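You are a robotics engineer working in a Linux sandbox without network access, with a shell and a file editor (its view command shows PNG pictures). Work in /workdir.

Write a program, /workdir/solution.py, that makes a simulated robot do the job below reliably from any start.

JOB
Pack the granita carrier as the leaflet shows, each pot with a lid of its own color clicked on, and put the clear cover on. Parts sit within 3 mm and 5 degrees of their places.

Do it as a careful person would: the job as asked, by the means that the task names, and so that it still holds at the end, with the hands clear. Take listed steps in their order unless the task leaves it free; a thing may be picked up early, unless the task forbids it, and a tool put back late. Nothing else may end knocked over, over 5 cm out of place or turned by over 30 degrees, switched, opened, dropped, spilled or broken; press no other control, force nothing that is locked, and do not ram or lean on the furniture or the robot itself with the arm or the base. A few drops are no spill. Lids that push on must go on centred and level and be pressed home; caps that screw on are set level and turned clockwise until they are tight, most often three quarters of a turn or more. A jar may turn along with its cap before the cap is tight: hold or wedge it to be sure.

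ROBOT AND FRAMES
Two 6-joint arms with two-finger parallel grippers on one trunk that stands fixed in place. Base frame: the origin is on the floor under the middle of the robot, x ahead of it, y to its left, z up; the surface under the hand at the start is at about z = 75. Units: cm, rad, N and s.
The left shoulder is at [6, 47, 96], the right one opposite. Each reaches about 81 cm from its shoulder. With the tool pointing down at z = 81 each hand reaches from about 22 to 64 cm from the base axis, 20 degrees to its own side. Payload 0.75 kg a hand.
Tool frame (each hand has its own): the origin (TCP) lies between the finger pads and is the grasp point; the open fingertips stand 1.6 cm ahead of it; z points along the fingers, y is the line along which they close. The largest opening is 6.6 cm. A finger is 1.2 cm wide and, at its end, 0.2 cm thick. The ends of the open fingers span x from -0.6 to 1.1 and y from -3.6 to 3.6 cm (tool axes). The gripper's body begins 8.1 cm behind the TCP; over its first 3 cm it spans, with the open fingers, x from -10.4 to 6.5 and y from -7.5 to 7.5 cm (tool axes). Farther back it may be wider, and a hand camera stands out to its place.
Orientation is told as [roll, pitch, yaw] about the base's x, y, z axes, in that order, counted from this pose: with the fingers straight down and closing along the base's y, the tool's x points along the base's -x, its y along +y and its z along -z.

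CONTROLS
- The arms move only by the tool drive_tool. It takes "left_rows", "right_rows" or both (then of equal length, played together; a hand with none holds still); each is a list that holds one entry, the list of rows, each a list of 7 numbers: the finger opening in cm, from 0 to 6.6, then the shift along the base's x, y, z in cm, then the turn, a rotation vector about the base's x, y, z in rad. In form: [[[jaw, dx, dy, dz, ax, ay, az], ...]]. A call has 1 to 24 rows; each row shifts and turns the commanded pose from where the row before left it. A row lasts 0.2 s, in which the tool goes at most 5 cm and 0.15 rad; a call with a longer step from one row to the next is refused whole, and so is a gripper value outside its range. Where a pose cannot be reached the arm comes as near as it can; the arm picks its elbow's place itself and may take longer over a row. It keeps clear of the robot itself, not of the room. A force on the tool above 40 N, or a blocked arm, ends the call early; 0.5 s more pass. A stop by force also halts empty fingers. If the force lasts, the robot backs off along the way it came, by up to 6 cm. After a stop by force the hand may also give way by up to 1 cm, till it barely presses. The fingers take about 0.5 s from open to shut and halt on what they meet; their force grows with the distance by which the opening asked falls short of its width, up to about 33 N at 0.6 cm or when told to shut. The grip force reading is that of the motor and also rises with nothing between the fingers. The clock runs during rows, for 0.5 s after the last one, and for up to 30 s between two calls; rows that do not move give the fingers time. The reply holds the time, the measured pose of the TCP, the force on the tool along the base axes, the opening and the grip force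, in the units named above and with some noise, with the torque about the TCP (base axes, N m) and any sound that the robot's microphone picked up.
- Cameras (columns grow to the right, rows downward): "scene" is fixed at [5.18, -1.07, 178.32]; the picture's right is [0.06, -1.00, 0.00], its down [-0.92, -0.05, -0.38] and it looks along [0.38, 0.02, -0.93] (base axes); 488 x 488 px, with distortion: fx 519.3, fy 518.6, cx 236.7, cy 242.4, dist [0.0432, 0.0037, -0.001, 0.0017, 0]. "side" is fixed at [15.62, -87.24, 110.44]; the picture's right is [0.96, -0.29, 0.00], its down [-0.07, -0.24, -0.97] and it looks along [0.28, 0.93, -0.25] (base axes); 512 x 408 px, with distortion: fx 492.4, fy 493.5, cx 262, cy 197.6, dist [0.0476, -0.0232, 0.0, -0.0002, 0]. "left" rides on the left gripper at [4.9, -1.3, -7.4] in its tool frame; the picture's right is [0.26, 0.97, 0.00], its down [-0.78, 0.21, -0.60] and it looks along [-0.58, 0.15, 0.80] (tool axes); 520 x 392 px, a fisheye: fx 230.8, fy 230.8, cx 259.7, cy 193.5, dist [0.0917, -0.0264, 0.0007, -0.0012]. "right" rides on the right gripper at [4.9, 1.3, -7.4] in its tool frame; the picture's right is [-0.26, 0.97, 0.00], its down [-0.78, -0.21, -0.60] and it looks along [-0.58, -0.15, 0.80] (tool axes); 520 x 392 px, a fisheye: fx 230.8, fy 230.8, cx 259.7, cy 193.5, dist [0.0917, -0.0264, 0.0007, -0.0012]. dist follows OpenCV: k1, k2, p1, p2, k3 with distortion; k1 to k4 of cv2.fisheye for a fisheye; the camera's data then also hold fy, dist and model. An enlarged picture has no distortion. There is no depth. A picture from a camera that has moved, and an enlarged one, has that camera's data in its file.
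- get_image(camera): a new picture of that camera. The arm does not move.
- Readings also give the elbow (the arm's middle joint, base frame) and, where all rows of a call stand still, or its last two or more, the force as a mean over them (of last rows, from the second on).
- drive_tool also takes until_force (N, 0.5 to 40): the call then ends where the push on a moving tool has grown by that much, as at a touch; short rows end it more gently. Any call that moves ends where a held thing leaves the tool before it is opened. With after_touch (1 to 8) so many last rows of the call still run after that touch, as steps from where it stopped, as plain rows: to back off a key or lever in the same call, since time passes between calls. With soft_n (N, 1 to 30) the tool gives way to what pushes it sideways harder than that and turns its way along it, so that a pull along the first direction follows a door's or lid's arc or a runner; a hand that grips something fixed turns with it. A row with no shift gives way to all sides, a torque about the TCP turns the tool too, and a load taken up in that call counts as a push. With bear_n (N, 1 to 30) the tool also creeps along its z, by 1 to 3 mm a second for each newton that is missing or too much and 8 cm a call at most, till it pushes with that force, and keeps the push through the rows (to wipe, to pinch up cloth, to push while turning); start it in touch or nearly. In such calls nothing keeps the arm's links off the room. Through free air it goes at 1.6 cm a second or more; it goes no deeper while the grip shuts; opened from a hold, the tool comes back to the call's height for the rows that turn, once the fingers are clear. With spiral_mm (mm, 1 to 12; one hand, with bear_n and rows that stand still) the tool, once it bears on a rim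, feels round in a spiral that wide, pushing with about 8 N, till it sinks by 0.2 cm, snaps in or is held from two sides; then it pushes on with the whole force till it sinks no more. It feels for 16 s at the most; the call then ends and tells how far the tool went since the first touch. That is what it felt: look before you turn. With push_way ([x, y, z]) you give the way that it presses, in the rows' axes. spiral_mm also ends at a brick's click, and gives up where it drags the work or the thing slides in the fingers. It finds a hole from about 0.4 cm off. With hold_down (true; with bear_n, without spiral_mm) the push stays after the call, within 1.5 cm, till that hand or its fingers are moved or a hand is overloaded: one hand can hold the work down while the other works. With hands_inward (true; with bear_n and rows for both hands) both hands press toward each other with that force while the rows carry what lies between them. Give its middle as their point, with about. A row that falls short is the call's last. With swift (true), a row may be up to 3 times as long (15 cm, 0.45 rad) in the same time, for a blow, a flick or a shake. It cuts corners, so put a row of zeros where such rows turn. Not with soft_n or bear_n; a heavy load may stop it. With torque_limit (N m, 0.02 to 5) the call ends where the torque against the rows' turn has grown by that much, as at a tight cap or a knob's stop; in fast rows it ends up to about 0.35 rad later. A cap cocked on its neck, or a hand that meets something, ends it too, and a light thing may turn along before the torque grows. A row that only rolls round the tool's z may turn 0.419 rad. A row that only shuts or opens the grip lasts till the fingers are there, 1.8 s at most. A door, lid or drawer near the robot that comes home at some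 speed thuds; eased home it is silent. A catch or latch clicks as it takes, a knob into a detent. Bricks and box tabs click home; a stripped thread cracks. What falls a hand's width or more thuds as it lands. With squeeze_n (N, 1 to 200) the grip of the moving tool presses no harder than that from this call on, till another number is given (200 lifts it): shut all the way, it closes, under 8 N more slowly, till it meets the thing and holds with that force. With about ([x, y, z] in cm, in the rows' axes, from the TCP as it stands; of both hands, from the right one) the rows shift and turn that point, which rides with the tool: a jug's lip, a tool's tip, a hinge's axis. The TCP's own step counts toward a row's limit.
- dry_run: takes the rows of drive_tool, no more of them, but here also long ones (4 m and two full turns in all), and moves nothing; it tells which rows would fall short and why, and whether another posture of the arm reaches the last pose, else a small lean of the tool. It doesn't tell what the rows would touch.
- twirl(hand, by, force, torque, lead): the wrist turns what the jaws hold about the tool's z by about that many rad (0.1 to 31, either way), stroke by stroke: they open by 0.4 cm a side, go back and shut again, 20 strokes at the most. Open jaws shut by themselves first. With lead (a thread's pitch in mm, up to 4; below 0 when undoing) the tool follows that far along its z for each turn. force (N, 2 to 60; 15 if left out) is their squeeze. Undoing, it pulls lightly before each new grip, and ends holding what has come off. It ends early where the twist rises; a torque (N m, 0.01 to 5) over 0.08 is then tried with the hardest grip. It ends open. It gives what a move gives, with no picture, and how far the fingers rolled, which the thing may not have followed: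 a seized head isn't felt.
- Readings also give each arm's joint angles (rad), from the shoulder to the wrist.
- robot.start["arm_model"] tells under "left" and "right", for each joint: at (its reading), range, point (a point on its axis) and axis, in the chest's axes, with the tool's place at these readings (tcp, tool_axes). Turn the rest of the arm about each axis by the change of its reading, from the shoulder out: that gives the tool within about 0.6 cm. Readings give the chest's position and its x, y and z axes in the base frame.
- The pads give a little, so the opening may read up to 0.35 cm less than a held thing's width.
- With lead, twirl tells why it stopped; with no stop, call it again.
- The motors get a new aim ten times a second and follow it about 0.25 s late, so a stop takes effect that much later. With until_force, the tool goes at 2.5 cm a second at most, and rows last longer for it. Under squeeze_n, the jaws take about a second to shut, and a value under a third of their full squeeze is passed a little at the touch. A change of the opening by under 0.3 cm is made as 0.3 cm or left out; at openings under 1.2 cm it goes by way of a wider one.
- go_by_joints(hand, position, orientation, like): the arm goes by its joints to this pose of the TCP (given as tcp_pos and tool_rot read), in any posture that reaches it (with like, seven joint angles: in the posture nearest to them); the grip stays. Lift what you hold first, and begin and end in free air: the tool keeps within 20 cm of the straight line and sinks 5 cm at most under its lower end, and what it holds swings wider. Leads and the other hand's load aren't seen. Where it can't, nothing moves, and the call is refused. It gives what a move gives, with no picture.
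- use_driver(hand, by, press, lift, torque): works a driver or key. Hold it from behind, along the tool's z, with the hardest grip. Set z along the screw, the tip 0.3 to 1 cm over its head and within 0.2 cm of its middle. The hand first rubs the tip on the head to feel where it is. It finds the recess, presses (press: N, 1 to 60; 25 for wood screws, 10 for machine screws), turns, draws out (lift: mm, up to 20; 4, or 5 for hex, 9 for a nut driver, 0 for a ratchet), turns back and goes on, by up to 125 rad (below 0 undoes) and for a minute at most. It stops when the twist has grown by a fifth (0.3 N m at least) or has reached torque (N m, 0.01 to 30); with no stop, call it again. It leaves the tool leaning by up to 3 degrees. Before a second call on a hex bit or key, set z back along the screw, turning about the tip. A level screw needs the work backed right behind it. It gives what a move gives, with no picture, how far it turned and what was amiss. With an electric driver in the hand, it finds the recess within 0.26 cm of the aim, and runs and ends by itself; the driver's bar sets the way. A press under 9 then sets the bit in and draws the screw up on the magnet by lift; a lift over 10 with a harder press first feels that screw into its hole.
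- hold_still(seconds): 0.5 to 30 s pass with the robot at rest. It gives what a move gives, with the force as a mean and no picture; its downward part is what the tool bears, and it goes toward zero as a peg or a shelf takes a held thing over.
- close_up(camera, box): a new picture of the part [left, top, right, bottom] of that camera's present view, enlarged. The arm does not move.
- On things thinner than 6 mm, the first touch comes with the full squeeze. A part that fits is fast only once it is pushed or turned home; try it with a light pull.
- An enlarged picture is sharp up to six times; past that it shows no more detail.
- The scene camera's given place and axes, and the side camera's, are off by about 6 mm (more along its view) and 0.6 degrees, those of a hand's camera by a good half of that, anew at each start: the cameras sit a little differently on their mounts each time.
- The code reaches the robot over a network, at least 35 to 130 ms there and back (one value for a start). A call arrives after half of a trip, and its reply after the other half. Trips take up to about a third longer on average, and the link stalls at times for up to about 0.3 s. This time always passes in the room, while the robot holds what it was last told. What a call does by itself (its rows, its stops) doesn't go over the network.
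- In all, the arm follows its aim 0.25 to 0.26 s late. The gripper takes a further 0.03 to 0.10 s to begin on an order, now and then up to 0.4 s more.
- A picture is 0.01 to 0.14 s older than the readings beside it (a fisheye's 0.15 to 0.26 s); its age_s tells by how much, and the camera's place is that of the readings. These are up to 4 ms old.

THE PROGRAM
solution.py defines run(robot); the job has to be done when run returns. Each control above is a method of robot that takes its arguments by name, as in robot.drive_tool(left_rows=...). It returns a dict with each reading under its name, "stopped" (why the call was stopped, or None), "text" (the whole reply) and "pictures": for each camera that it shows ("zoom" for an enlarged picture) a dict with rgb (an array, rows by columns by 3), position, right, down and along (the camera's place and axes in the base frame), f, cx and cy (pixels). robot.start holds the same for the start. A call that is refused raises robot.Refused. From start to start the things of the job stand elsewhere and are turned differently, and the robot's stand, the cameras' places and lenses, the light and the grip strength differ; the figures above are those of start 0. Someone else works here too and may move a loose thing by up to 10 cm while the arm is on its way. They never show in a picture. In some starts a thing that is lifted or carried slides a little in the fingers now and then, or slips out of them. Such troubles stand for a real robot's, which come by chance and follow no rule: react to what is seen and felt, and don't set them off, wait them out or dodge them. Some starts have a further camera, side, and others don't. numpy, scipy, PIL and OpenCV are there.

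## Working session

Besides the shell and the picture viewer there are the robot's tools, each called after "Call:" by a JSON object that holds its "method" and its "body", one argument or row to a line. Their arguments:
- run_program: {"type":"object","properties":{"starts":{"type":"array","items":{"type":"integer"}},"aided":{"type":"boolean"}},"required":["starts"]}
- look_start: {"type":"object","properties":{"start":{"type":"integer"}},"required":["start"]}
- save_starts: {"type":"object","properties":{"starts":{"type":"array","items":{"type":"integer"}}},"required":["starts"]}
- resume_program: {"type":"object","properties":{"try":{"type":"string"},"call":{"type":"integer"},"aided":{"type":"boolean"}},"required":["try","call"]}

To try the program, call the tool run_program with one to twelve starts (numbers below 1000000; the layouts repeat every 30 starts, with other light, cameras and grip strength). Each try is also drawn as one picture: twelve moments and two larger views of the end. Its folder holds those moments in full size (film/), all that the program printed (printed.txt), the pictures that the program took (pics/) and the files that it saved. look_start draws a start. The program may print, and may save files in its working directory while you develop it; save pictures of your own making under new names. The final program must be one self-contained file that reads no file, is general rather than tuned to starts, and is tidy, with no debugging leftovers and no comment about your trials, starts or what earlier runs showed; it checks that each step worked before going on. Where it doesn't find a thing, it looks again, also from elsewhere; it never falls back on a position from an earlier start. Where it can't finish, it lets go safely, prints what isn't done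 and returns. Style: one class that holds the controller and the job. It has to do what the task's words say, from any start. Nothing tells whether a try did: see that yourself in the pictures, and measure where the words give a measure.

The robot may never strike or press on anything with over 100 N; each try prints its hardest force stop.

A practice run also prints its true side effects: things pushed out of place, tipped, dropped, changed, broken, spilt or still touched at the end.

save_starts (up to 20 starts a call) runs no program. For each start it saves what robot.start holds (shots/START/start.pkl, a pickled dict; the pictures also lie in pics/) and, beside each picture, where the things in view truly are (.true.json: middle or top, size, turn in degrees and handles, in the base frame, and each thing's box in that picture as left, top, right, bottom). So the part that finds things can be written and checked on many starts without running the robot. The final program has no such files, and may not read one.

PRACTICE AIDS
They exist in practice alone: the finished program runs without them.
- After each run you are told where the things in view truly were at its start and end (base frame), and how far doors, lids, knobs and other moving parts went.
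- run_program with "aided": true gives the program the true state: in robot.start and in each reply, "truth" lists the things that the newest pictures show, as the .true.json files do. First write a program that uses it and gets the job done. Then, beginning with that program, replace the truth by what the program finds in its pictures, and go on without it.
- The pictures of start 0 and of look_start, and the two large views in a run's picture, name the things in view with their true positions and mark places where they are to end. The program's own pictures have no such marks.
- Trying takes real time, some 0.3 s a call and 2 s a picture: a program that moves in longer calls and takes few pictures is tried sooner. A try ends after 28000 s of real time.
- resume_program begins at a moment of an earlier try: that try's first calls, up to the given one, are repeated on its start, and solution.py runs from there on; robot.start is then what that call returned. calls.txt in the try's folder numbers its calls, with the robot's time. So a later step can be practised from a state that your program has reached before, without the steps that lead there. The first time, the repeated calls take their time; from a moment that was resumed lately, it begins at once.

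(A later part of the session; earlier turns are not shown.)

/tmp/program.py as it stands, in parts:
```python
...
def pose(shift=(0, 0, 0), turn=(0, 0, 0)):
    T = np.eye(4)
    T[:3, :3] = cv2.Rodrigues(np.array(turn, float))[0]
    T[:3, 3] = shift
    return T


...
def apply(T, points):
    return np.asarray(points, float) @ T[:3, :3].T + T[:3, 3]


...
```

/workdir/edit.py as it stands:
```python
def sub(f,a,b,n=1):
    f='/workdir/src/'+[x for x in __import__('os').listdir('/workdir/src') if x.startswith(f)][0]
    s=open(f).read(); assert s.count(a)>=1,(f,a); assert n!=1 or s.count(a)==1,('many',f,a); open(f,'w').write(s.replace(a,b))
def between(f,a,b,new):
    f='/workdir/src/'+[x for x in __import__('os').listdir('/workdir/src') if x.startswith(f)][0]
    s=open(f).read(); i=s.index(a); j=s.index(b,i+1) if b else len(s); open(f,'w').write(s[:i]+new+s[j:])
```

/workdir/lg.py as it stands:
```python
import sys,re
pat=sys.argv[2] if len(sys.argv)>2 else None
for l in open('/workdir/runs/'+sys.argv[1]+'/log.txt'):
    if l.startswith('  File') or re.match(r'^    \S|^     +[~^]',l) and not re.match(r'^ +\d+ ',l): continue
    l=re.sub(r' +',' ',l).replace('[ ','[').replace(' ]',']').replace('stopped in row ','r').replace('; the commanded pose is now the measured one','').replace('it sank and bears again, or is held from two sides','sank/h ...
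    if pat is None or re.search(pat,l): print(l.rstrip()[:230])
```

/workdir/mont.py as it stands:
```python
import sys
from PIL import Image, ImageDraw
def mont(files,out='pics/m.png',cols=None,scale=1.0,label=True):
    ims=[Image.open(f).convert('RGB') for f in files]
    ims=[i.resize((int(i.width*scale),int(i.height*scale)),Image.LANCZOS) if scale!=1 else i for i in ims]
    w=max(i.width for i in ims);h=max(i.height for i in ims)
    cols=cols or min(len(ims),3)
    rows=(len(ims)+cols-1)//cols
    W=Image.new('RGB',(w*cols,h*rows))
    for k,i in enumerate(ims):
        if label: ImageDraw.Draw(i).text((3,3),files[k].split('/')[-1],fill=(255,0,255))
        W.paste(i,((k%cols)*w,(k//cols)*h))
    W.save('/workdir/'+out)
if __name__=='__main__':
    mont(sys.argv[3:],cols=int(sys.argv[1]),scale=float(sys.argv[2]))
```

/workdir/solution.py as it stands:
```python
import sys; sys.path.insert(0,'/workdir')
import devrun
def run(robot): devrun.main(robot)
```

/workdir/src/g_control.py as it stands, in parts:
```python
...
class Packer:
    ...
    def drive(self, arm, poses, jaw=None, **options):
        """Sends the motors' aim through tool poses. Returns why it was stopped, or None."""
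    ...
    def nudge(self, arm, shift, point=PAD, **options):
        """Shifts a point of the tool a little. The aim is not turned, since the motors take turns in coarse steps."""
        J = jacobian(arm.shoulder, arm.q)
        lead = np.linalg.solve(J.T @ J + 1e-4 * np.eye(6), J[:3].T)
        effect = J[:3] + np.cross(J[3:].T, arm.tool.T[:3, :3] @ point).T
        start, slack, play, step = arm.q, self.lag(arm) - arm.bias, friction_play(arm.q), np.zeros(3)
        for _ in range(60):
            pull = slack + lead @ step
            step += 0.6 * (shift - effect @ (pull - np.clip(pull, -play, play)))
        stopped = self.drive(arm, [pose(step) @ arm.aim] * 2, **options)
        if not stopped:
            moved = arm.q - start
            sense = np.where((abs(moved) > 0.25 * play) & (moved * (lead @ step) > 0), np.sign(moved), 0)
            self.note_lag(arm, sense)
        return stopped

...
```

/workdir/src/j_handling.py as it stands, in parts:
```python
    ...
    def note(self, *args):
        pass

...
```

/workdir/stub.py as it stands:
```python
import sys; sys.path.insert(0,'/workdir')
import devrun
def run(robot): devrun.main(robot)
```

```bash
cd /workdir && python3 - <<'E'
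from edit import *
sub('g_','''        for _ in range(60):
            pull = slack + lead @ step
            step += 0.6 * (shift - effect @ (pull - np.clip(pull, -play, play)))
        stopped = self.drive(arm, [pose(step) @ arm.aim] * 2, **options)
''','''        for _ in range(60):
            pull = slack + lead @ step
            step += 0.6 * (shift - effect @ (pull - np.clip(pull, -play, play)))
            step[2] = min(step[2], 0.5 * shift[2] if shift[2] < -0.14 else np.inf)
        was = apply(arm.tool.T, point)  # dev
        stopped = self.drive(arm, [pose(step) @ arm.aim] * 2, **options)
        self.note("nudge", step[2] == 0.5 * shift[2], shift * 10, step * 10, (apply(arm.tool.T, point) - was) * 10)
''')
E
sed -i 's/^    if pat is None or re.search(pat,l): print/    if (pat is None and " nudge " not in l) or (pat and re.search(pat,l)): print/' lg.py; cat summ.py; cp stub.py solution.py
```

```text
import re,glob,sys,numpy as np
C=np.array([(x, y) for y in (1.9, -4.1) for x in (-6.0, 0.0, 6.0)])
for f in sorted(glob.glob(f'runs/{sys.argv[1]}_start*/log.txt')):
    L=open(f).read().replace('\n ',' \n').split('\n'); revs=[]; fails=[]; name=''; tries={}; bad=[]
    for l in L:
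        m=re.match(r' *\d+ leg (.*?) (left|right)',l)
        if m: name=m.group(1)
        if ' REVIEW ' in l:
            v=re.findall(r'\[([^]]*)\]',l)
            if len(v)>1 and len(a:=np.array(v[1].split(),float))==18:
                p=a.reshape(6,3)[:,:2]; revs.append(np.linalg.norm(p[:,None]-C,axis=2).min(1).max()*10)
        if re.match(r' *\d+ down ',l):
            z=float(re.search(r'\[([^]]*)\]',l).group(1).split()[2])
            if z>3.0: bad.append('%s:%s%.0f'%(l.split()[0],name[:2] if name.split()[-1] not in('pot','lid') else name.split()[-1],z))
        if re.search('FAILED|STOP|Error|thud',l): fails.append(re.sub(r' +',' ',l.replace('FAILED ','').replace('the ',''))[:48])
    print(f.split('/')[1][4:],'pots',' '.join('%.1f'%r for r in revs),'|',' '.join(bad),'|',';'.join(fails[:5]))
```

Call:
{"method": "run_program", "body": {
  "starts": [65,70,73,77,78,79,80,81,82,83,84,85]
}}

```text
start 65: the program ran to its end; ended at 1618 s after 1000 calls; force stops 0; side effects: none; picture: runs/039_start65/film.png
truly, at the start (base frame, cm): carrier base middle [51.3, -13.9, 77.1], turned -79.0 degrees; long divider middle [36.9, -13.0, 77.8], turned -90.0 degrees; short divider middle [32.1, -6.4, 77.8], turned -90.0 degrees; freezer pack middle [40.1, -31.5, 78.1], turned 172.0 degrees; short divider middle [32.1, -19.6, 77.8], turned -90.0 degrees; freezer pack middle [54.7, -30.8, 78.1], turned -5.0 degrees; spoon packet middle [33.5, -42.5, 77.8], turned 92.0 degrees; granita pot middle [60.7, 30.4, 77.7], turned -150.0 degrees; granita pot middle [59.3, 12.1, 77.7], turned 84.0 degrees; granita pot middle [74.6, 20.4, 77.7], turned -102.0 degrees; granita pot middle [49.7, 9.8, 77.7], turned -168.0 degrees; granita pot middle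 [50.1, 28.3, 77.7], turned -87.0 degrees; granita pot middle [61.3, 22.6, 77.7], turned -68.0 degrees; carrier cover middle [49.5, -43.9, 79.3], turned -1.0 degrees; pot lid middle [49.0, 18.3, 75.8], turned 6.0 degrees; pot lid middle [29.7, 6.0, 75.8], turned 142.0 degrees
truly, at the end (base frame, cm): carrier base middle [51.3, -13.8, 77.1], turned -79.0 degrees; long divider middle [50.3, -14.0, 77.6], turned -79.0 degrees; short divider middle [50.9, -16.9, 77.6], turned -169.0 degrees; freezer pack middle [48.5, -4.0, 79.1], turned -170.0 degrees; short divider middle [49.7, -11.0, 77.6], turned -169.0 degrees; freezer pack middle [52.3, -24.0, 79.1], turned 11.0 degrees; spoon packet middle [57.1, -12.8, 78.8], turned -79.0 degrees; granita pot middle [52.1, -7.6, 78.7], turned -174.0 degrees; granita pot middle [53.2, -13.4, 78.7], turned 26.0 degrees; granita pot middle [46.2, -8.7, 78.7], turned -51.0 degrees; granita pot middle [54.4, -19.3, 78.7], turned 124.0 degrees; granita pot middle [47.3, -14.7, 78.7], turned 155.0 degrees; granita pot middle [48.4, -20.6, 78.7], turned -136.0 degrees; carrier cover middle [51.4, -13.8, 82.5], turned 101.0 degrees; pot lid middle [52.1, -7.6, 81.7], turned -33.0 degrees; pot lid middle [48.4, -20.6, 81.7], turned 24.0 degrees

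start 70: the program ran to its end; ended at 1521 s after 962 calls; force stops 0; side effects: none; picture: runs/039_start70/film.png
truly, at the start (base frame, cm): carrier base middle [52.7, -13.8, 77.1], turned -82.0 degrees; long divider middle [38.3, -14.3, 77.8], turned -89.0 degrees; short divider middle [33.4, -7.7, 77.8], turned -89.0 degrees; freezer pack middle [41.9, -33.2, 78.1], turned 3.0 degrees; short divider middle [33.6, -20.9, 77.8], turned -89.0 degrees; freezer pack middle [54.7, -31.9, 78.1], turned -15.0 degrees; spoon packet middle [29.0, -39.5, 77.8], turned -78.0 degrees; granita pot middle [42.3, 6.9, 77.7], turned 30.0 degrees; granita pot middle [61.9, 4.9, 77.7], turned -77.0 degrees; granita pot middle [71.5, 11.4, 77.7], turned 96.0 degrees; granita pot middle [50.6, 5.7, 77.7], turned -73.0 degrees; granita pot middle [68.5, 27.4, 77.7], turned 130.0 degrees; granita pot middle [60.9, 16.1, 77.7], turned 92.0 degrees; carrier cover middle [49.1, -46.2, 79.3], turned 1.0 degrees; pot lid middle [42.9, 25.7, 75.8], turned 111.0 degrees; pot lid middle [34.5, 3.7, 75.8], turned -91.0 degrees
truly, at the end (base frame, cm): carrier base middle [52.7, -13.8, 77.1], turned -82.0 degrees; long divider middle [51.6, -13.9, 77.6], turned -83.0 degrees; short divider middle [52.1, -16.8, 77.6], turned -172.0 degrees; freezer pack middle [53.1, -24.0, 79.1], turned 7.0 degrees; short divider middle [51.3, -10.9, 77.6], turned -173.0 degrees; freezer pack middle [50.5, -3.8, 79.1], turned 7.0 degrees; spoon packet middle [58.7, -13.0, 78.8], turned -82.0 degrees; granita pot middle [48.7, -14.3, 78.7], turned -62.0 degrees; granita pot middle [54.6, -13.6, 78.7], turned 79.0 degrees; granita pot middle [47.8, -8.4, 78.7], turned -176.0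 degrees; granita pot middle [55.4, -19.5, 78.7], turned -135.0 degrees; granita pot middle [53.9, -7.5, 78.7], turned 128.0 degrees; granita pot middle [49.5, -20.2, 78.7], turned -39.0 degrees; carrier cover middle [52.8, -13.7, 82.5], turned 97.0 degrees; pot lid middle [53.9, -7.5, 81.7], turned 119.0 degrees; pot lid middle [49.5, -20.2, 81.7], turned 146.0 degrees

start 73: the program ran to its end; ended at 1539 s after 1035 calls; force stops 2, the hardest at 40 N; side effects: none; picture: runs/039_start73/film.png
truly, at the start (base frame, cm): carrier base middle [51.3, -3.9, 77.1], turned -94.0 degrees; long divider middle [36.7, -2.2, 77.8], turned -90.0 degrees; short divider middle [31.8, 4.4, 77.8], turned -90.0 degrees; freezer pack middle [36.0, -25.8, 78.1], turned 62.0 degrees; short divider middle [31.9, -8.8, 77.8], turned -90.0 degrees; freezer pack middle [59.9, -24.5, 78.1], turned 175.0 degrees; spoon packet middle [33.5, -40.6, 77.8], turned -82.0 degrees; granita pot middle [50.7, 26.9, 77.7], turned 87.0 degrees; granita pot middle [60.1, 28.8, 77.7], turned 127.0 degrees; granita pot middle [63.3, 38.9, 77.7], turned 11.0 degrees; granita pot middle [53.2, 15.4, 77.7], turned -79.0 degrees; granita pot middle [54.1, 39.8, 77.7], turned -118.0 degrees; granita pot middle [61.0, 16.4, 77.7], turned 57.0 degrees; carrier cover middle [55.4, -37.1, 79.3], turned 3.0 degrees; pot lid middle [39.2, 37.6, 75.8], turned 30.0 degrees; pot lid middle [31.8, 17.2, 75.8], turned 82.0 degrees
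truly, at the end (base frame, cm): carrier base middle [47.7, -7.8, 77.1], turned -94.0 degrees; long divider middle [46.7, -7.7, 77.6], turned -94.0 degrees; short divider middle [46.8, -4.7, 77.6], turned 176.0 degrees; freezer pack middle [45.9, -17.8, 79.1], turned -4.0 degrees; short divider middle [46.4, -10.7, 77.6], turned 176.0 degrees; freezer pack middle [47.3, 2.5, 79.1], turned 177.0 degrees; spoon packet middle [53.8, -8.1, 78.8], turned -94.0 degrees; granita pot middle [43.7, -7.5, 78.7], turned 30.0 degrees; granita pot middle [43.2, -13.4, 78.7], turned 43.0 degrees; granita pot middle [49.2, -13.9, 78.7], turned 16.0 degrees; granita pot middle [44.0, -1.5, 78.7], turned -121.0 degrees; granita pot middle [50.1, -1.9, 78.7], turned 120.0 degrees; granita pot middle [49.6, -7.9, 78.7], turned 15.0 degrees; carrier cover middle [47.8, -7.7, 82.5], turned 86.0 degrees; pot lid middle [50.1, -1.9, 81.7], turned -93.0 degrees; pot lid middle [43.2, -13.4, 81.7], turned -21.0 degrees

start 77: the program ran to its end; ended at 1205 s after 827 calls; force stops 0; side effects: none; picture: runs/039_start77/film.png
truly, at the start (base frame, cm): carrier base middle [51.9, -0.6, 77.1], turned -94.0 degrees; long divider middle [36.3, -8.7, 77.8], turned -90.0 degrees; short divider middle [31.6, -2.1, 77.8], turned -90.0 degrees; freezer pack middle [27.3, -21.6, 78.1], turned -91.0 degrees; short divider middle [31.5, -15.3, 77.8], turned -90.0 degrees; freezer pack middle [68.0, -22.5, 78.1], turned 19.0 degrees; spoon packet middle [32.8, -38.3, 77.8], turned 126.0 degrees; granita pot middle [48.4, 24.9, 77.7], turned -38.0 degrees; granita pot middle [59.6, 17.7, 77.7], turned -93.0 degrees; granita pot middle [59.9, 37.6, 77.7], turned -144.0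 degrees; granita pot middle [45.5, 17.0, 77.7], turned -90.0 degrees; granita pot middle [49.1, 37.3, 77.7], turned -30.0 degrees; granita pot middle [75.5, 32.2, 77.7], turned 7.0 degrees; carrier cover middle [53.4, -36.5, 79.3], turned -4.0 degrees; pot lid middle [62.8, 25.7, 75.8], turned 0.0 degrees; pot lid middle [33.3, 15.5, 75.8], turned -147.0 degrees
truly, at the end (base frame, cm): carrier base middle [51.9, -0.6, 77.1], turned -94.0 degrees; long divider middle [50.8, -0.5, 77.6], turned -94.0 degrees; short divider middle [50.6, -3.4, 77.6], turned 176.0 degrees; freezer pack middle [50.2, -10.7, 79.1], turned 176.0 degrees; short divider middle [51.0, 2.5, 77.6], turned -4.0 degrees; freezer pack middle [51.5, 9.6, 79.1], turned 177.0 degrees; spoon packet middle [57.9, -1.0, 78.8], turned -94.0 degrees; granita pot middle [54.1, 5.4, 78.7], turned -139.0 degrees; granita pot middle [53.8, -0.6, 78.7], turned -66.0 degrees; granita pot middle [53.3, -6.7, 78.7], turned -118.0 degrees; granita pot middle [48.2, 5.7, 78.7], turned -173.0 degrees; granita pot middle [47.7, -0.2, 78.7], turned -113.0 degrees; granita pot middle [47.4, -6.2, 78.7], turned -36.0 degrees; carrier cover middle [52.0, -0.5, 82.5], turned 86.0 degrees; pot lid middle [54.1, 5.4, 81.7], turned -23.0 degrees; pot lid middle [53.8, -0.6, 81.7], turned -70.0 degrees

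start 78: the program ran to its end; ended at 1312 s after 889 calls; force stops 0; side effects: none; picture: runs/039_start78/film.png
truly, at the start (base frame, cm): carrier base middle [49.2, -5.8, 77.1], turned 89.0 degrees; long divider middle [37.2, -1.2, 77.8], turned -88.0 degrees; short divider middle [32.2, 5.2, 77.8], turned -88.0 degrees; freezer pack middle [39.9, -21.3, 78.1], turned -2.0 degrees; short divider middle [32.7, -8.0, 77.8], turned -88.0 degrees; freezer pack middle [54.4, -22.0, 78.1], turned 3.0 degrees; spoon packet middle [28.4, -39.3, 77.8], turned -89.0 degrees; granita pot middle [49.5, 25.0, 77.7], turned -90.0 degrees; granita pot middle [61.6, 15.2, 77.7], turned -92.0 degrees; granita pot middle [57.0, 39.7, 77.7], turned 172.0 degrees; granita pot middle [52.5, 14.4, 77.7], turned -62.0 degrees; granita pot middle [47.2, 40.4, 77.7], turned 55.0 degrees; granita pot middle [62.7, 23.0, 77.7], turned -101.0 degrees; carrier cover middle [47.9, -35.6, 79.3], turned 8.0 degrees; pot lid middle [74.9, 24.7, 75.8], turned 166.0 degrees; pot lid middle [39.1, 34.4, 75.8], turned 100.0 degrees
truly, at the end (base frame, cm): carrier base middle [49.2, -5.8, 77.1], turned 89.0 degrees; long divider middle [50.3, -5.8, 77.6], turned -91.0 degrees; short divider middle [50.3, -8.8, 77.6], turned 179.0 degrees; freezer pack middle [50.6, 4.4, 79.1], turned -1.0 degrees; short divider middle [50.4, -2.8, 77.6], turned 179.0 degrees; freezer pack middle [50.1, -16.0, 79.1], turned -1.0 degrees; spoon packet middle [43.2, -5.7, 78.8], turned -91.0 degrees; granita pot middle [47.2, -11.7, 78.7], turned -20.0 degrees; granita pot middle [53.5, 0.1, 78.7], turned -171.0 degrees; granita pot middle [47.4, 0.2, 78.7], turned 141.0 degrees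; granita pot middle [53.2, -11.9, 78.7], turned -84.0 degrees; granita pot middle [53.3, -5.9, 78.7], turned 95.0 degrees; granita pot middle [47.3, -5.8, 78.7], turned -51.0 degrees; carrier cover middle [49.3, -5.8, 82.5], turned 89.0 degrees; pot lid middle [53.3, -5.9, 81.7], turned 135.0 degrees; pot lid middle [53.5, 0.1, 81.7], turned 139.0 degrees

start 79: the program ran to its end; ended at 908 s after 540 calls; force stops 1, the hardest at 40 N; side effects: none; picture: runs/039_start79/film.png
truly, at the start (base frame, cm): carrier base middle [53.8, -1.8, 77.1], turned -82.0 degrees; long divider middle [35.6, -3.0, 77.8], turned -91.0 degrees; short divider middle [30.9, 3.7, 77.8], turned -91.0 degrees; freezer pack middle [52.4, -18.4, 78.1], turned -177.0 degrees; short divider middle [30.8, -9.5, 77.8], turned -91.0 degrees; freezer pack middle [54.7, -24.5, 78.1], turned 0.0 degrees; spoon packet middle [30.6, -35.4, 77.8], turned 112.0 degrees; granita pot middle [59.4, 23.6, 77.7], turned 124.0 degrees; granita pot middle [58.5, 16.4, 77.7], turned -92.0 degrees; granita pot middle [56.4, 34.7, 77.7], turned -87.0 degrees; granita pot middle [49.5, 16.5, 77.7], turned -90.0 degrees; granita pot middle [40.7, 25.1, 77.7], turned -76.0 degrees; granita pot middle [67.5, 23.9, 77.7], turned -101.0 degrees; carrier cover middle [49.2, -36.4, 79.3], turned -3.0 degrees; pot lid middle [63.9, 39.6, 75.8], turned -8.0 degrees; pot lid middle [49.5, 24.1, 75.8], turned 35.0 degrees
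truly, at the end (base frame, cm): carrier base middle [62.7, -4.3, 77.1], turned -97.0 degrees; long divider middle [61.6, -4.1, 77.6], turned -97.0 degrees; short divider middle [61.9, -1.2, 77.6], turned -7.0 degrees; freezer pack middle [60.5, -14.3, 79.1], turned 173.0 degrees; short divider middle [61.3, -7.1, 77.6], turned 173.0 degrees; freezer pack middle [62.9, 5.9, 79.1], turned 174.0 degrees; spoon packet middle [30.6, -35.4, 77.8], turned 112.0 degrees; granita pot middle [59.4, 23.6, 77.7], turned 124.0 degrees; granita pot middle [58.5, 16.4, 77.7], turned -92.0 degrees; granita pot middle [56.4, 34.7, 77.7], turned -87.0 degrees; granita pot middle [49.5, 16.5, 77.7], turned -90.0 degrees; granita pot middle [40.7, 25.1, 77.7], turned -76.0 degrees; granita pot middle [67.5, 23.9, 77.7], turned -101.0 degrees; carrier cover middle [49.2, -36.4, 79.3], turned -3.0 degrees; pot lid middle [63.9, 39.6, 75.8], turned -8.0 degrees; pot lid middle [49.5, 24.1, 75.8], turned 35.0 degrees
Gave up: no hand can bring the spoon packet to its place. Not packed: spoon packet, green pot, red pot, red pot, yellow pot, yellow pot, green pot, green lid, red lid, red lid, yellow lid, yellow lid, green lid, cover.

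start 80: the program ran to its end; ended at 1296 s after 846 calls; force stops 0; side effects: none; picture: runs/039_start80/film.png
truly, at the start (base frame, cm): carrier base middle [51.0, 2.0, 77.1], turned -90.0 degrees; long divider middle [34.3, 2.7, 77.8], turned -82.0 degrees; short divider middle [28.6, 8.6, 77.8], turned -82.0 degrees; freezer pack middle [41.1, -15.5, 78.1], turned -22.0 degrees; short divider middle [30.5, -4.5, 77.8], turned -82.0 degrees; freezer pack middle [54.4, -13.6, 78.1], turned -4.0 degrees; spoon packet middle [31.2, -19.8, 77.8], turned -81.0 degrees; granita pot middle [53.4, 28.0, 77.7], turned -91.0 degrees; granita pot middle [62.0, 22.9, 77.7], turned 52.0 degrees; granita pot middle [68.3, 43.6, 77.7], turned 116.0 degrees; granita pot middle [51.1, 20.2, 77.7], turned -73.0 degrees; granita pot middle [66.2, 33.5, 77.7], turned -16.0 degrees; granita pot middle [57.7, 38.2, 77.7], turned -146.0 degrees; carrier cover middle [50.0, -30.3, 79.3], turned -5.0 degrees; pot lid middle [48.6, 37.6, 75.8], turned -174.0 degrees; pot lid middle [32.7, 21.9, 75.8], turned -82.0 degrees
truly, at the end (base frame, cm): carrier base middle [51.0, 2.0, 77.1], turned -90.0 degrees; long divider middle [49.9, 2.0, 77.6], turned -90.0 degrees; short divider middle [50.0, -1.0, 77.6], turned -180.0 degrees; freezer pack middle [50.0, 12.1, 79.1], turned -180.0 degrees; short divider middle [50.0, 4.9, 77.6], turned 0.0 degrees; freezer pack middle [50.0, -8.1, 79.1], turned 0.0 degrees; spoon packet middle [57.1, 2.1, 78.8], turned -90.0 degrees; granita pot middle [46.9, 1.9, 78.7], turned -90.0 degrees; granita pot middle [46.8, -3.9, 78.7], turned 43.0 degrees; granita pot middle [52.9, -4.0, 78.7], turned 35.0 degrees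; granita pot middle [47.0, 8.0, 78.7], turned -93.0 degrees; granita pot middle [53.0, 8.0, 78.7], turned -67.0 degrees; granita pot middle [52.8, 2.0, 78.7], turned -137.0 degrees; carrier cover middle [51.0, 2.0, 82.5], turned 89.0 degrees; pot lid middle [53.0, 8.0, 81.7], turned -174.0 degrees; pot lid middle [46.8, -3.9, 81.7], turned -21.0 degrees

start 81: the program ran to its end; ended at 1297 s after 885 calls; force stops 0; side effects: none; picture: runs/039_start81/film.png
truly, at the start (base frame, cm): carrier base middle [52.4, -0.5, 77.1], turned -90.0 degrees; long divider middle [32.6, -2.1, 77.8], turned -91.0 degrees; short divider middle [28.0, 4.6, 77.8], turned -91.0 degrees; freezer pack middle [33.5, -21.0, 78.1], turned 11.0 degrees; short divider middle [27.7, -8.5, 77.8], turned -91.0 degrees; freezer pack middle [50.5, -18.2, 78.1], turned 2.0 degrees; spoon packet middle [28.8, -39.7, 77.8], turned -72.0 degrees; granita pot middle [49.4, 25.3, 77.7], turned -40.0 degrees; granita pot middle [62.9, 17.7, 77.7], turned 93.0 degrees; granita pot middle [57.4, 40.5, 77.7], turned 95.0 degrees; granita pot middle [50.7, 16.8, 77.7], turned -89.0 degrees; granita pot middle [72.7, 36.1, 77.7], turned 122.0 degrees; granita pot middle [58.6, 28.9, 77.7], turned -8.0 degrees; carrier cover middle [47.5, -37.6, 79.3], turned -1.0 degrees; pot lid middle [49.2, 39.6, 75.8], turned -56.0 degrees; pot lid middle [32.0, 19.5, 75.8], turned -71.0 degrees
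truly, at the end (base frame, cm): carrier base middle [52.4, -0.6, 77.1], turned -90.0 degrees; long divider middle [51.3, -0.6, 77.6], turned -90.0 degrees; short divider middle [51.3, -3.5, 77.6], turned 180.0 degrees; freezer pack middle [51.3, 9.6, 79.1], turned 180.0 degrees; short divider middle [51.4, 2.4, 77.6], turned 0.0 degrees; freezer pack middle [51.3, -10.7, 79.1], turned 0.0 degrees; spoon packet middle [58.5, -0.5, 78.8], turned -90.0 degrees; granita pot middle [54.4, 5.5, 78.7], turned -121.0 degrees; granita pot middle [48.3, -6.5, 78.7], turned 43.0 degrees; granita pot middle [54.2, -6.5, 78.7], turned 123.0 degrees; granita pot middle [48.3, 5.6, 78.7], turned -108.0 degrees; granita pot middle [48.2, -0.5, 78.7], turned 92.0 degrees; granita pot middle [54.3, -0.5, 78.7], turned 13.0 degrees; carrier cover middle [52.5, -0.4, 82.5], turned 90.0 degrees; pot lid middle [48.2, -0.5, 81.7], turned -156.0 degrees; pot lid middle [48.3, -6.5, 81.7], turned 11.0 degrees

start 82: the program ran to its end; ended at 1321 s after 896 calls; force stops 0; side effects: none; picture: runs/039_start82/film.png
truly, at the start (base frame, cm): carrier base middle [50.2, -0.7, 77.1], turned -88.0 degrees; long divider middle [35.3, 2.8, 77.8], turned -78.0 degrees; short divider middle [29.2, 8.2, 77.8], turned -78.0 degrees; freezer pack middle [34.8, -19.2, 78.1], turned -174.0 degrees; short divider middle [32.0, -4.7, 77.8], turned -78.0 degrees; freezer pack middle [54.6, -19.0, 78.1], turned -18.0 degrees; spoon packet middle [31.3, -30.0, 77.8], turned -101.0 degrees; granita pot middle [49.8, 33.0, 77.7], turned 11.0 degrees; granita pot middle [57.0, 21.0, 77.7], turned -123.0 degrees; granita pot middle [76.8, 32.5, 77.7], turned -160.0 degrees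; granita pot middle [48.2, 23.2, 77.7], turned -76.0 degrees; granita pot middle [60.9, 42.9, 77.7], turned -31.0 degrees; granita pot middle [58.7, 34.8, 77.7], turned -55.0 degrees; carrier cover middle [50.6, -32.5, 79.3], turned -176.0 degrees; pot lid middle [47.1, 43.6, 75.8], turned 180.0 degrees; pot lid middle [30.0, 22.0, 75.8], turned -83.0 degrees
truly, at the end (base frame, cm): carrier base middle [50.2, -0.7, 77.1], turned -88.0 degrees; long divider middle [49.1, -0.8, 77.6], turned -87.0 degrees; short divider middle [49.3, -3.7, 77.6], turned -178.0 degrees; freezer pack middle [49.5, -10.8, 79.1], turned -178.0 degrees; short divider middle [49.0, 2.2, 77.6], turned 2.0 degrees; freezer pack middle [48.8, 9.3, 79.1], turned -178.0 degrees; spoon packet middle [56.2, -0.5, 78.8], turned -87.0 degrees; granita pot middle [51.9, 5.4, 78.7], turned 4.0 degrees; granita pot middle [46.2, -6.9, 78.7], turned -100.0 degrees; granita pot middle [45.9, 5.1, 78.7], turned 43.0 degrees; granita pot middle [52.3, -6.7, 78.7], turned -163.0 degrees; granita pot middle [46.1, -0.9, 78.7], turned -28.0 degrees; granita pot middle [52.1, -0.6, 78.7], turned -30.0 degrees; carrier cover middle [50.2, -0.6, 82.5], turned -88.0 degrees; pot lid middle [51.9, 5.4, 81.7], turned 149.0 degrees; pot lid middle [46.2, -6.9, 81.7], turned 13.0 degrees

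start 83: the program ran to its end; ended at 1221 s after 855 calls; force stops 0; side effects: none; picture: runs/039_start83/film.png
truly, at the start (base frame, cm): carrier base middle [52.7, -0.9, 77.1], turned -92.0 degrees; long divider middle [36.9, -4.7, 77.8], turned -98.0 degrees; short divider middle [33.0, 2.5, 77.8], turned -98.0 degrees; freezer pack middle [50.8, -18.0, 78.1], turned -1.0 degrees; short divider middle [31.2, -10.6, 77.8], turned -98.0 degrees; freezer pack middle [46.4, -23.4, 78.1], turned 21.0 degrees; spoon packet middle [31.0, -36.2, 77.8], turned 102.0 degrees; granita pot middle [49.4, 24.5, 77.7], turned -86.0 degrees; granita pot middle [60.5, 17.4, 77.7], turned 73.0 degrees; granita pot middle [47.9, 35.1, 77.7], turned -156.0 degrees; granita pot middle [50.1, 17.2, 77.7], turned -93.0 degrees; granita pot middle [58.1, 37.7, 77.7], turned -147.0 degrees; granita pot middle [58.0, 27.4, 77.7], turned -52.0 degrees; carrier cover middle [49.9, -37.0, 79.3], turned 1.0 degrees; pot lid middle [39.2, 34.6, 75.8], turned -86.0 degrees; pot lid middle [30.9, 14.3, 75.8], turned -94.0 degrees
truly, at the end (base frame, cm): carrier base middle [52.6, -0.9, 77.1], turned -92.0 degrees; long divider middle [51.5, -0.9, 77.6], turned -92.0 degrees; short divider middle [51.5, -3.9, 77.6], turned 178.0 degrees; freezer pack middle [52.0, 9.2, 79.1], turned 179.0 degrees; short divider middle [51.7, 2.1, 77.6], turned -2.0 degrees; freezer pack middle [51.4, -11.1, 79.1], turned -1.0 degrees; spoon packet middle [58.7, -1.2, 78.8], turned 88.0 degrees; granita pot middle [48.5, -0.9, 78.7], turned -56.0 degrees; granita pot middle [48.2, -6.8, 78.7], turned 83.0 degrees; granita pot middle [48.7, 5.2, 78.7], turned 90.0 degrees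; granita pot middle [54.2, -6.9, 78.7], turned -55.0 degrees; granita pot middle [54.7, 5.1, 78.7], turned -178.0 degrees; granita pot middle [54.6, -1.0, 78.7], turned -19.0 degrees; carrier cover middle [52.6, -0.9, 82.5], turned 89.0 degrees; pot lid middle [48.5, -0.9, 81.7], turned -47.0 degrees; pot lid middle [48.2, -6.8, 81.7], turned -15.0 degrees

start 84: the program ran to its end; ended at 1498 s after 977 calls; force stops 0; side effects: none; picture: runs/039_start84/film.png
truly, at the start (base frame, cm): carrier base middle [51.8, -5.1, 77.1], turned -97.0 degrees; long divider middle [33.6, -5.1, 77.8], turned -93.0 degrees; short divider middle [29.1, 1.7, 77.8], turned -93.0 degrees; freezer pack middle [42.0, -21.8, 78.1], turned 3.0 degrees; short divider middle [28.5, -11.5, 77.8], turned -93.0 degrees; freezer pack middle [58.4, -22.4, 78.1], turned 179.0 degrees; spoon packet middle [30.6, -32.5, 77.8], turned -66.0 degrees; granita pot middle [50.0, 30.0, 77.7], turned -86.0 degrees; granita pot middle [59.2, 17.7, 77.7], turned -149.0 degrees; granita pot middle [76.1, 34.2, 77.7], turned 151.0 degrees; granita pot middle [51.5, 16.5, 77.7], turned -83.0 degrees; granita pot middle [54.2, 38.5, 77.7], turned 66.0 degrees; granita pot middle [61.5, 30.0, 77.7], turned 11.0 degrees; carrier cover middle [51.5, -35.9, 79.3], turned -5.0 degrees; pot lid middle [41.2, 33.1, 75.8], turned -2.0 degrees; pot lid middle [31.1, 15.9, 75.8], turned -113.0 degrees
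truly, at the end (base frame, cm): carrier base middle [51.8, -5.1, 77.1], turned -97.0 degrees; long divider middle [50.7, -4.9, 77.6], turned -97.0 degrees; short divider middle [50.4, -7.9, 77.6], turned 173.0 degrees; freezer pack middle [49.5, -15.0, 79.1], turned -7.0 degrees; short divider middle [51.0, -2.0, 77.6], turned -7.0 degrees; freezer pack middle [51.7, 5.2, 79.1], turned 173.0 degrees; spoon packet middle [57.8, -5.8, 78.8], turned 83.0 degrees; granita pot middle [54.3, 0.7, 78.7], turned -83.0 degrees; granita pot middle [53.6, -5.3, 78.7], turned 174.0 degrees; granita pot middle [48.4, 1.4, 78.7], turned 174.0 degrees; granita pot middle [53.0, -11.2, 78.7], turned -99.0 degrees; granita pot middle [47.6, -4.5, 78.7], turned -16.0 degrees; granita pot middle [46.9, -10.5, 78.7], turned -77.0 degrees; carrier cover middle [51.9, -5.0, 82.5], turned 83.0 degrees; pot lid middle [47.6, -4.5, 81.7], turned -98.0 degrees; pot lid middle [53.6, -5.3, 81.7], turned -140.0 degrees

start 85: the program ran to its end; ended at 228 s after 113 calls; force stops 0; side effects: cc long is still touched; picture: runs/039_start85/film.png
truly, at the start (base frame, cm): carrier base middle [54.6, -7.8, 77.1], turned -84.0 degrees; long divider middle [35.8, -7.5, 77.8], turned -76.0 degrees; short divider middle [29.6, -2.2, 77.8], turned -76.0 degrees; freezer pack middle [38.5, -26.6, 78.1], turned -6.0 degrees; short divider middle [32.7, -15.0, 77.8], turned -76.0 degrees; freezer pack middle [60.0, -26.1, 78.1], turned 19.0 degrees; spoon packet middle [32.1, -38.5, 77.8], turned 84.0 degrees; granita pot middle [47.3, 19.8, 77.7], turned -87.0 degrees; granita pot middle [61.0, 13.1, 77.7], turned -102.0 degrees; granita pot middle [58.3, 32.0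, 77.7], turned -118.0 degrees; granita pot middle [52.8, 12.5, 77.7], turned 134.0 degrees; granita pot middle [70.7, 19.3, 77.7], turned 41.0 degrees; granita pot middle [61.2, 21.5, 77.7], turned -167.0 degrees; carrier cover middle [50.5, -41.2, 79.3], turned -13.0 degrees; pot lid middle [40.5, 28.5, 75.8], turned -90.0 degrees; pot lid middle [32.6, 12.7, 75.8], turned 64.0 degrees
truly, at the end (base frame, cm): carrier base middle [60.2, -7.9, 77.1], turned -88.0 degrees; long divider middle [41.0, -50.9, 103.6], turned -179.0 degrees; short divider middle [29.3, -1.5, 77.8], turned -75.0 degrees; freezer pack middle [38.5, -26.6, 78.1], turned -6.0 degrees; short divider middle [32.7, -14.3, 77.8], turned -75.0 degrees; freezer pack middle [60.0, -26.1, 78.1], turned 19.0 degrees; spoon packet middle [32.1, -38.5, 77.8], turned 84.0 degrees; granita pot middle [47.3, 19.8, 77.7], turned -87.0 degrees; granita pot middle [61.0, 13.1, 77.7], turned -102.0 degrees; granita pot middle [58.3, 32.0, 77.7], turned -118.0 degrees; granita pot middle [52.8, 12.5, 77.7], turned 134.0 degrees; granita pot middle [70.7, 19.3, 77.7], turned 41.0 degrees; granita pot middle [61.2, 21.5, 77.7], turned -167.0 degrees; carrier cover middle [50.5, -41.2, 79.3], turned -13.0 degrees; pot lid middle [40.5, 28.5, 75.8], turned -90.0 degrees; pot lid middle [32.6, 12.7, 75.8], turned 64.0 degrees
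EXC am.py", line 1476, in grips
    return -min(0.45, 0.6 * thing.width) < arm.width - thing.width < 0.3
                            ^^^^^^^^^^^
AttributeError: 'NoneType' object has no attribute 'width'
```

```bash
cd /workdir; python3 summ.py 039 | cut -c1-260; python3 lg.py 039_start85 | awk '$1>=66' | grep -v "side " | cut -c1-200; tail -25 runs/039_start85/log.txt
```

```text
start65 pots 1.6 1.1 |  | 294 STOP stopped in row 6 (right hand): held thi;296 spoon packet has slipped out ;537 STOP stopped in row 6 (left hand): held thin;537 left arm was stopped on its way: stopped in 
start70 pots 2.4 1.1 |  | 916 STOP stopped in row 4 (right hand): held thi;916 right arm was stopped on its way: stopped in
start73 pots 1.1 1.0 | 651:lid5 |  66 carrier has moved ;141 fingers did not close on long divider ;591 STOP stopped in row 6 (left hand): held thin;592 green pot has slipped out ;672 STOP stopped in row 2 (left hand): force on 
start77 pots 1.2 1.4 | 450:pot3 | 
start78 pots 2.0 2.0 1.0 |  | 
start79 pots  | 254:sh7 287:sh3 299:sh7 | 124 short divider or its place is not where it s;133 short divider or its place is not where it s;142 short divider or its place is not where it s;262 short divider has turned in fingers ;263 STOP stopped in row 3 (lef
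start80 pots 1.2 1.4 |  | 
start81 pots 1.2 1.4 |  | 
start82 pots 1.4 1.3 |  | 731 yellow lid is not where it was 
start83 pots 2.2 4.1 1.4 | 97:lo29 162:sh14 | 
start84 pots 1.7 2.3 1.1 |  | 
start85 pots  |  |  80 long divider or its place is not where it sh; 89 long divider or its place is not where it sh; 98 long divider or its place is not where it sh;103 no hand can bring long divider to its place ;105 no hand can bring long divider to its pla
 66 PACK step 0 call 66 t 458
 66 leg long divider right 22.50 5.33 [53.8 -7.83 76.]
 68 obs [1] share [0.84 0.92] n [108 99] fix [0.02 -0.03 2.49 0.12 0.09 0.] rack [-0.6 -0.26 -0. 0. -0. -0.11] long [-0.31 0.36 0. 0.77 0. 0.04] w 2.36
 70 obs [2] share [0.97 0.93] n [138 68] fix [-0.08 -0.15 3.91 -0.18 0. 0.01] rack [-2.01 1.72 0. 0. 0. -0.25] long [1.28 -0.14 -0. 0.09 0. 0.08] w 2.36
 75 gripped [0.05 0.07 -0.06] 0.28
 80 obs [] share [0.17] n [87] fix [-0.21 0.57 0.54 -0.43 -0.01 0.02] carri [1.9 -6.91 0. -0. 0. -2.94] w 0.32
 80 slide [1.5 0. 0.75 0. 0. 0.]
 80 obs [3, 4] share [0.2 0.18] n [27 95] fix [-1.22 0.91 0.22 -0.46 -0.03 -0.18] long [-0.24 -0.09 -0.22 -3.08 -0.27 -0.72] carri [-0.22 -0.96 0. -0. 0. -0.42] w 0.32
 80 FAILED the long divider or its place is not where it should be
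 85 seek carrier False 0.91 [60.43 -7.73] -88.08
 85 PACK step 0 call 85 t 526
 85 leg long divider right 22.45 13.66 [36.15 -6.97 76.2]
 89 slide [-0.75 0. 0.75 0. 0. -0.]
 89 obs [5, 6] share [0.31 0.92] n [40 218] fix [-0.75 -1.1 3.43 -0.05 -0.16 0.69] long [0.62 0.76 0.32 1.5 1.82 -0.25] rack [-0.08 0.15 -0. 0. -0. 0.01] w 0.28
 89 FAILED the long divider or its place is not where it should be
 94 seek carrier False 0.90 [60.43 -7.73] -88.08
 94 PACK step 0 call 94 t 561
 94 leg long divider right 24.09 17.92 [36.14 -6.87 76.2]
 98 slide [-2.25 0. 8.25 0. 8.46 0.]
 98 obs [7, 8] share [0.32 0.86] n [36 240] fix [-0.67 2.91 5.32 0.01 0.33 0.31] long [1.66 0.8 0.88 -1.37 0.03 0.28] rack [-0.04 0.16 -0. 0. -0. 0.04] w 0.29
 98 FAILED the long divider or its place is not where it should be
 103 seek carrier False 0.91 [60.43 -7.73] -88.08
 103 PACK step 0 call 103 t 596
 103 FAILED no hand can bring the long divider to its place
 105 seek carrier False 0.91 [60.43 -7.73] -88.08
 105 PACK step 0 call 105 t 609
 105 FAILED no hand can bring the long divider to its place
 107 seek carrier False 0.91 [60.43 -7.73] -88.08
 107 PACK step 0 call 107 t 623
 107 FAILED no hand can bring the long divider to its place
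 109 seek carrier False 0.91 [60.43 -7.73] -88.08
 109 PACK step 0 call 109 t 639
 109 FAILED no hand can bring the long divider to its place
 111 seek carrier False 0.91 [60.43 -7.73] -88.08
 111 PACK step 0 call 111 t 657
 111 FAILED no hand can bring the long divider to its place
 113 Traceback (most recent call last):
AttributeError: 'NoneType' object has no attribute 'width'
 113 END t 662
 111 seek carrier False 0.91 [60.43 -7.73] -88.08
 111 PACK step 0 call 111 t 657
 111 FAILED no hand can bring the long divider to its place
 113 Traceback (most recent call last):
  File "/workdir/devrun.py", line 84, in main
    try: body(G,P,D) if body else P.run()
                                  ~~~~~^^
  File "program.py", line 1843, in run
    self.wind_up()
    ~~~~~~~~~~~~^^
  File "program.py", line 1826, in wind_up
    self.put(self.cheapest(self.starts(arm.held), [self.stop(arm.held, spot, 6.6) for spot in spots]))
    ~~~~~~~~^^^^^^^^^^^^^^^^^^^^^^^^^^^^^^^^^^^^^^^^^^^^^^^^^^^^^^^^^^^^^^^^^^^^^^^^^^^^^^^^^^^^^^^^^^
  File "program.py", line 1592, in put
    self.watch(arm, seat)
    ~~~~~~~~~~^^^^^^^^^^^
  File "program.py", line 1481, in watch
    if not self.grips(arm, thing):
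           ~~~~~~~~~~^^^^^^^^^^^^
  File "program.py", line 1476, in grips
    return -min(0.45, 0.6 * thing.width) < arm.width - thing.width < 0.3
                            ^^^^^^^^^^^
AttributeError: 'NoneType' object has no attribute 'width'

 113 END t 662
```

```bash
cd /workdir && python3 lg.py 039_start79 | awk '$1>=66' | grep -v "side \|slide\| obs \|show\|PACK" | cut -c1-170
```

```text
 74 gripped [0.06 -0.15 0.] 0.27
 90 aligned [1.36 1.29 34.48 -0. 0.3 0.25]
 103 down [0.37 -1.11 0.37 -0.68 0.11 -0.32] [11.7 -9.5 6.1]
 108 RESULT [0.74 -0.22 -1.09 0.17 -0.4 -0.26] [135.2 -1.1 134. -1. 133. -1. 132. -1. 0.7 20.5]
 111 REVIEW [0.98 0.97] [0.06 -1.13 0.96]
 111 leg short divider right 22.50 4.89 [53.89 -4.01 76.]
 119 gripped [0.01 0.05 0.08] 0.27
 124 FAILED the short divider or its place is not where it should be
 129 seek carrier False 0.90 [63.48 -3.32] -95.96
 129 leg short divider right 22.54 16.61 [31.63 4.31 76.2]
 133 FAILED the short divider or its place is not where it should be
 138 seek carrier False 0.91 [63.48 -3.32] -95.95
 138 leg short divider right 15.08 18.61 [31.68 4.25 76.2]
 142 FAILED the short divider or its place is not where it should be
 147 seek carrier False 0.91 [63.48 -3.32] -95.96
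 147 leg short divider right 25.34 20.02 [31.68 4.23 76.2]
 161 aligned [-5.34 1.19 7.5 -0.41 0.15 -0.34]
 167 down [-0.8 0.35 -4.09 0.35 -0.36 -0.07] [0.7 1.4 7.2]
 169 draw 0 11.63
 169 leg short divider right 45.00 9.59 [62.07 -6.19 76.]
 178 gripped [0.02 0.12 0.08] 0.27
 194 aligned [1.39 0.41 35.26 -0.82 0.37 0.02]
 210 down [1.25 -0.09 0.67 -0.27 -0.59 -0.62] [5.9 6. 5.3]
 215 RESULT [-0.46 1.17 -1.05 -0.07 -0.08 -0.5] [53.1 -1. 43.2 -1.3 15.6 3.9 18.5 10.2 16.6 15.5]
 215 leg short divider left 52.50 25.80 [62.68 -0.22 76.]
 226 gripped [0.11 0.04 0.01] 0.27
 242 aligned [0.34 -1.82 37.64 0.15 0.3 -0.09]
 254 down [-0.12 -0.31 7.27 -0.34 -0.45 -0.54] [-3.1 2.6 8.4]
 257 part way [-5.07 -0.36 0.62 6.15 0.]
 262 FAILED the short divider has turned in the fingers
 263 STOP r3 (left hand): the force on the tool passed its limit at 40 N (the readings are from after the stop)
 266 seek carrier False 0.88 [63.48 -3.33] -95.97
 266 leg short divider left 33.82 28.20 [31.79 4.79 76.2]
 280 aligned [-1.31 -0.01 9.89 1.22 1. 0.12]
 287 down [1.38 -2.53 3.38 -0.79 -0.16 0.21] [3.5 -4.1 11.8]
 294 aligned [-0.32 0.48 8.75 0.32 0.3 -0.34]
 299 down [2.78 -2.06 6.59 -0.73 0.05 0.34] [4.9 -3.6 9.]
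 307 aligned [-0.1 -0.21 9.05 -0.56 -0.34 -0.17]
 314 down [4.59 -6.65 2.82 -1.68 -0.79 0.61] [3.8 -1.8 14.9]
 315 FAILED the short divider did not go into place
 320 seek carrier False 0.88 [63.48 -3.32] -95.96
 320 leg short divider left 28.66 29.40 [33.09 -8.69 76.2]
 334 aligned [1.16 -0.59 11.14 0.39 0.19 -0.23]
 339 down [-0.57 0.7 -0.86 -0.14 -0.05 -0.28] [-9.8 13.6 6.1]
 341 leg short divider left 15.00 27.77 [33.44 3.99 76.2]
 349 gripped [0.06 0.03 -0.07] 0.27
 363 aligned [0.05 -0.33 9.51 0.63 0.6 -0.03]
 371 down [0.69 -2.18 -0.56 -0.76 -0.14 -0.26] [5.2 -7. 13.1]
 373 leg short divider left 52.50 37.06 [62.7 -0.23 76.]
 381 gripped [0.09 -0.04 -0.] 0.27
 396 aligned [-0.35 -0.19 33.81 0.19 0.42 -0.59]
 410 down [0.11 -0.34 -0.51 -0.04 -0.07 -0.51] [-13.6 15.5 9.]
 415 RESULT [-0.15 -0.06 -0.34 -0.57 0.45 -0.05] [51.4 -0.5 51.7 -0.6 57.9 -0.3 10.5 14.4 10.1 20.4]
 418 REVIEW [0.95 0.98 0.98] [29.48 -9.84 8.22 -172.67 -63.33 56.07]
 418 leg freezer pack right 30.00 5.24 [61.34 -13.35 76.]
 428 gripped [-0.02 0.12 -0.09] 1.72
 444 aligned [-0.69 -0.68 33.41 -0.08 0.13 -0.17]
 456 down [1.61 0.66 -0.86 -0.13 -0.06 0.06] [-16.3 -14.8 5.3]
 461 RESULT [-0.77 1.64 -1.49 0.64 0.14 -0.16] [48.6 -1.5 45.2 -1.3 48.6 -1.1 10.3 9.5 11.7 10.]
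 461 leg freezer pack right 7.50 10.40 [43.2 -7.6 75.]
 470 gripped [0.01 0.05 -0.] 1.72
 480 leg freezer pack left 45.00 5.86 [63.45 6.95 76.]
 491 gripped [0. -0.02 0.03] 1.72
 506 aligned [-0.28 -0.44 33.77 0.41 0.06 -0.14]
 518 down [1.8 -0.96 0.22 0.04 -0.7 0.1] [5.8 -4.9 3.9]
 523 RESULT [0.73 1.45 -0.32 -0.12 -0.13 0.4] [95.1 -0.3 91.3 -0.3 92.3 -0.2 6.1 19.5 6.7 19.9]
 526 REVIEW [0.83 0.97 1.] [101.19 -9.44 8.31 -579.79 -54.47 47.6]
 526 FAILED no hand can bring the spoon packet to its place
 528 seek carrier False 0.73 [63.48 -3.32] -95.98
 528 FAILED no hand can bring the spoon packet to its place
 530 seek carrier False 0.74 [63.48 -3.32] -95.98
 530 FAILED no hand can bring the spoon packet to its place
 532 seek carrier False 0.73 [63.48 -3.32] -95.98
 532 FAILED no hand can bring the spoon packet to its place
 534 seek carrier False 0.73 [63.48 -3.32] -95.98
 534 FAILED no hand can bring the spoon packet to its place
 536 seek carrier False 0.73 [63.48 -3.32] -95.98
 536 FAILED no hand can bring the spoon packet to its place
 538 seek carrier False 0.74 [63.48 -3.32] -95.98
 538 FAILED no hand can bring the spoon packet to its place
 540 seek carrier False 0.74 [63.48 -3.32] -95.98
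 540 FAILED no hand can bring the spoon packet to its place
 540 END t 1683
```

```bash
cd /workdir && d=runs/039_start85/dbg; python3 mont.py 3 1 $d/003.jpg $d/004.jpg $d/005.jpg $d/006.jpg $d/007.jpg $d/008.jpg
```

```text
(no output)
```

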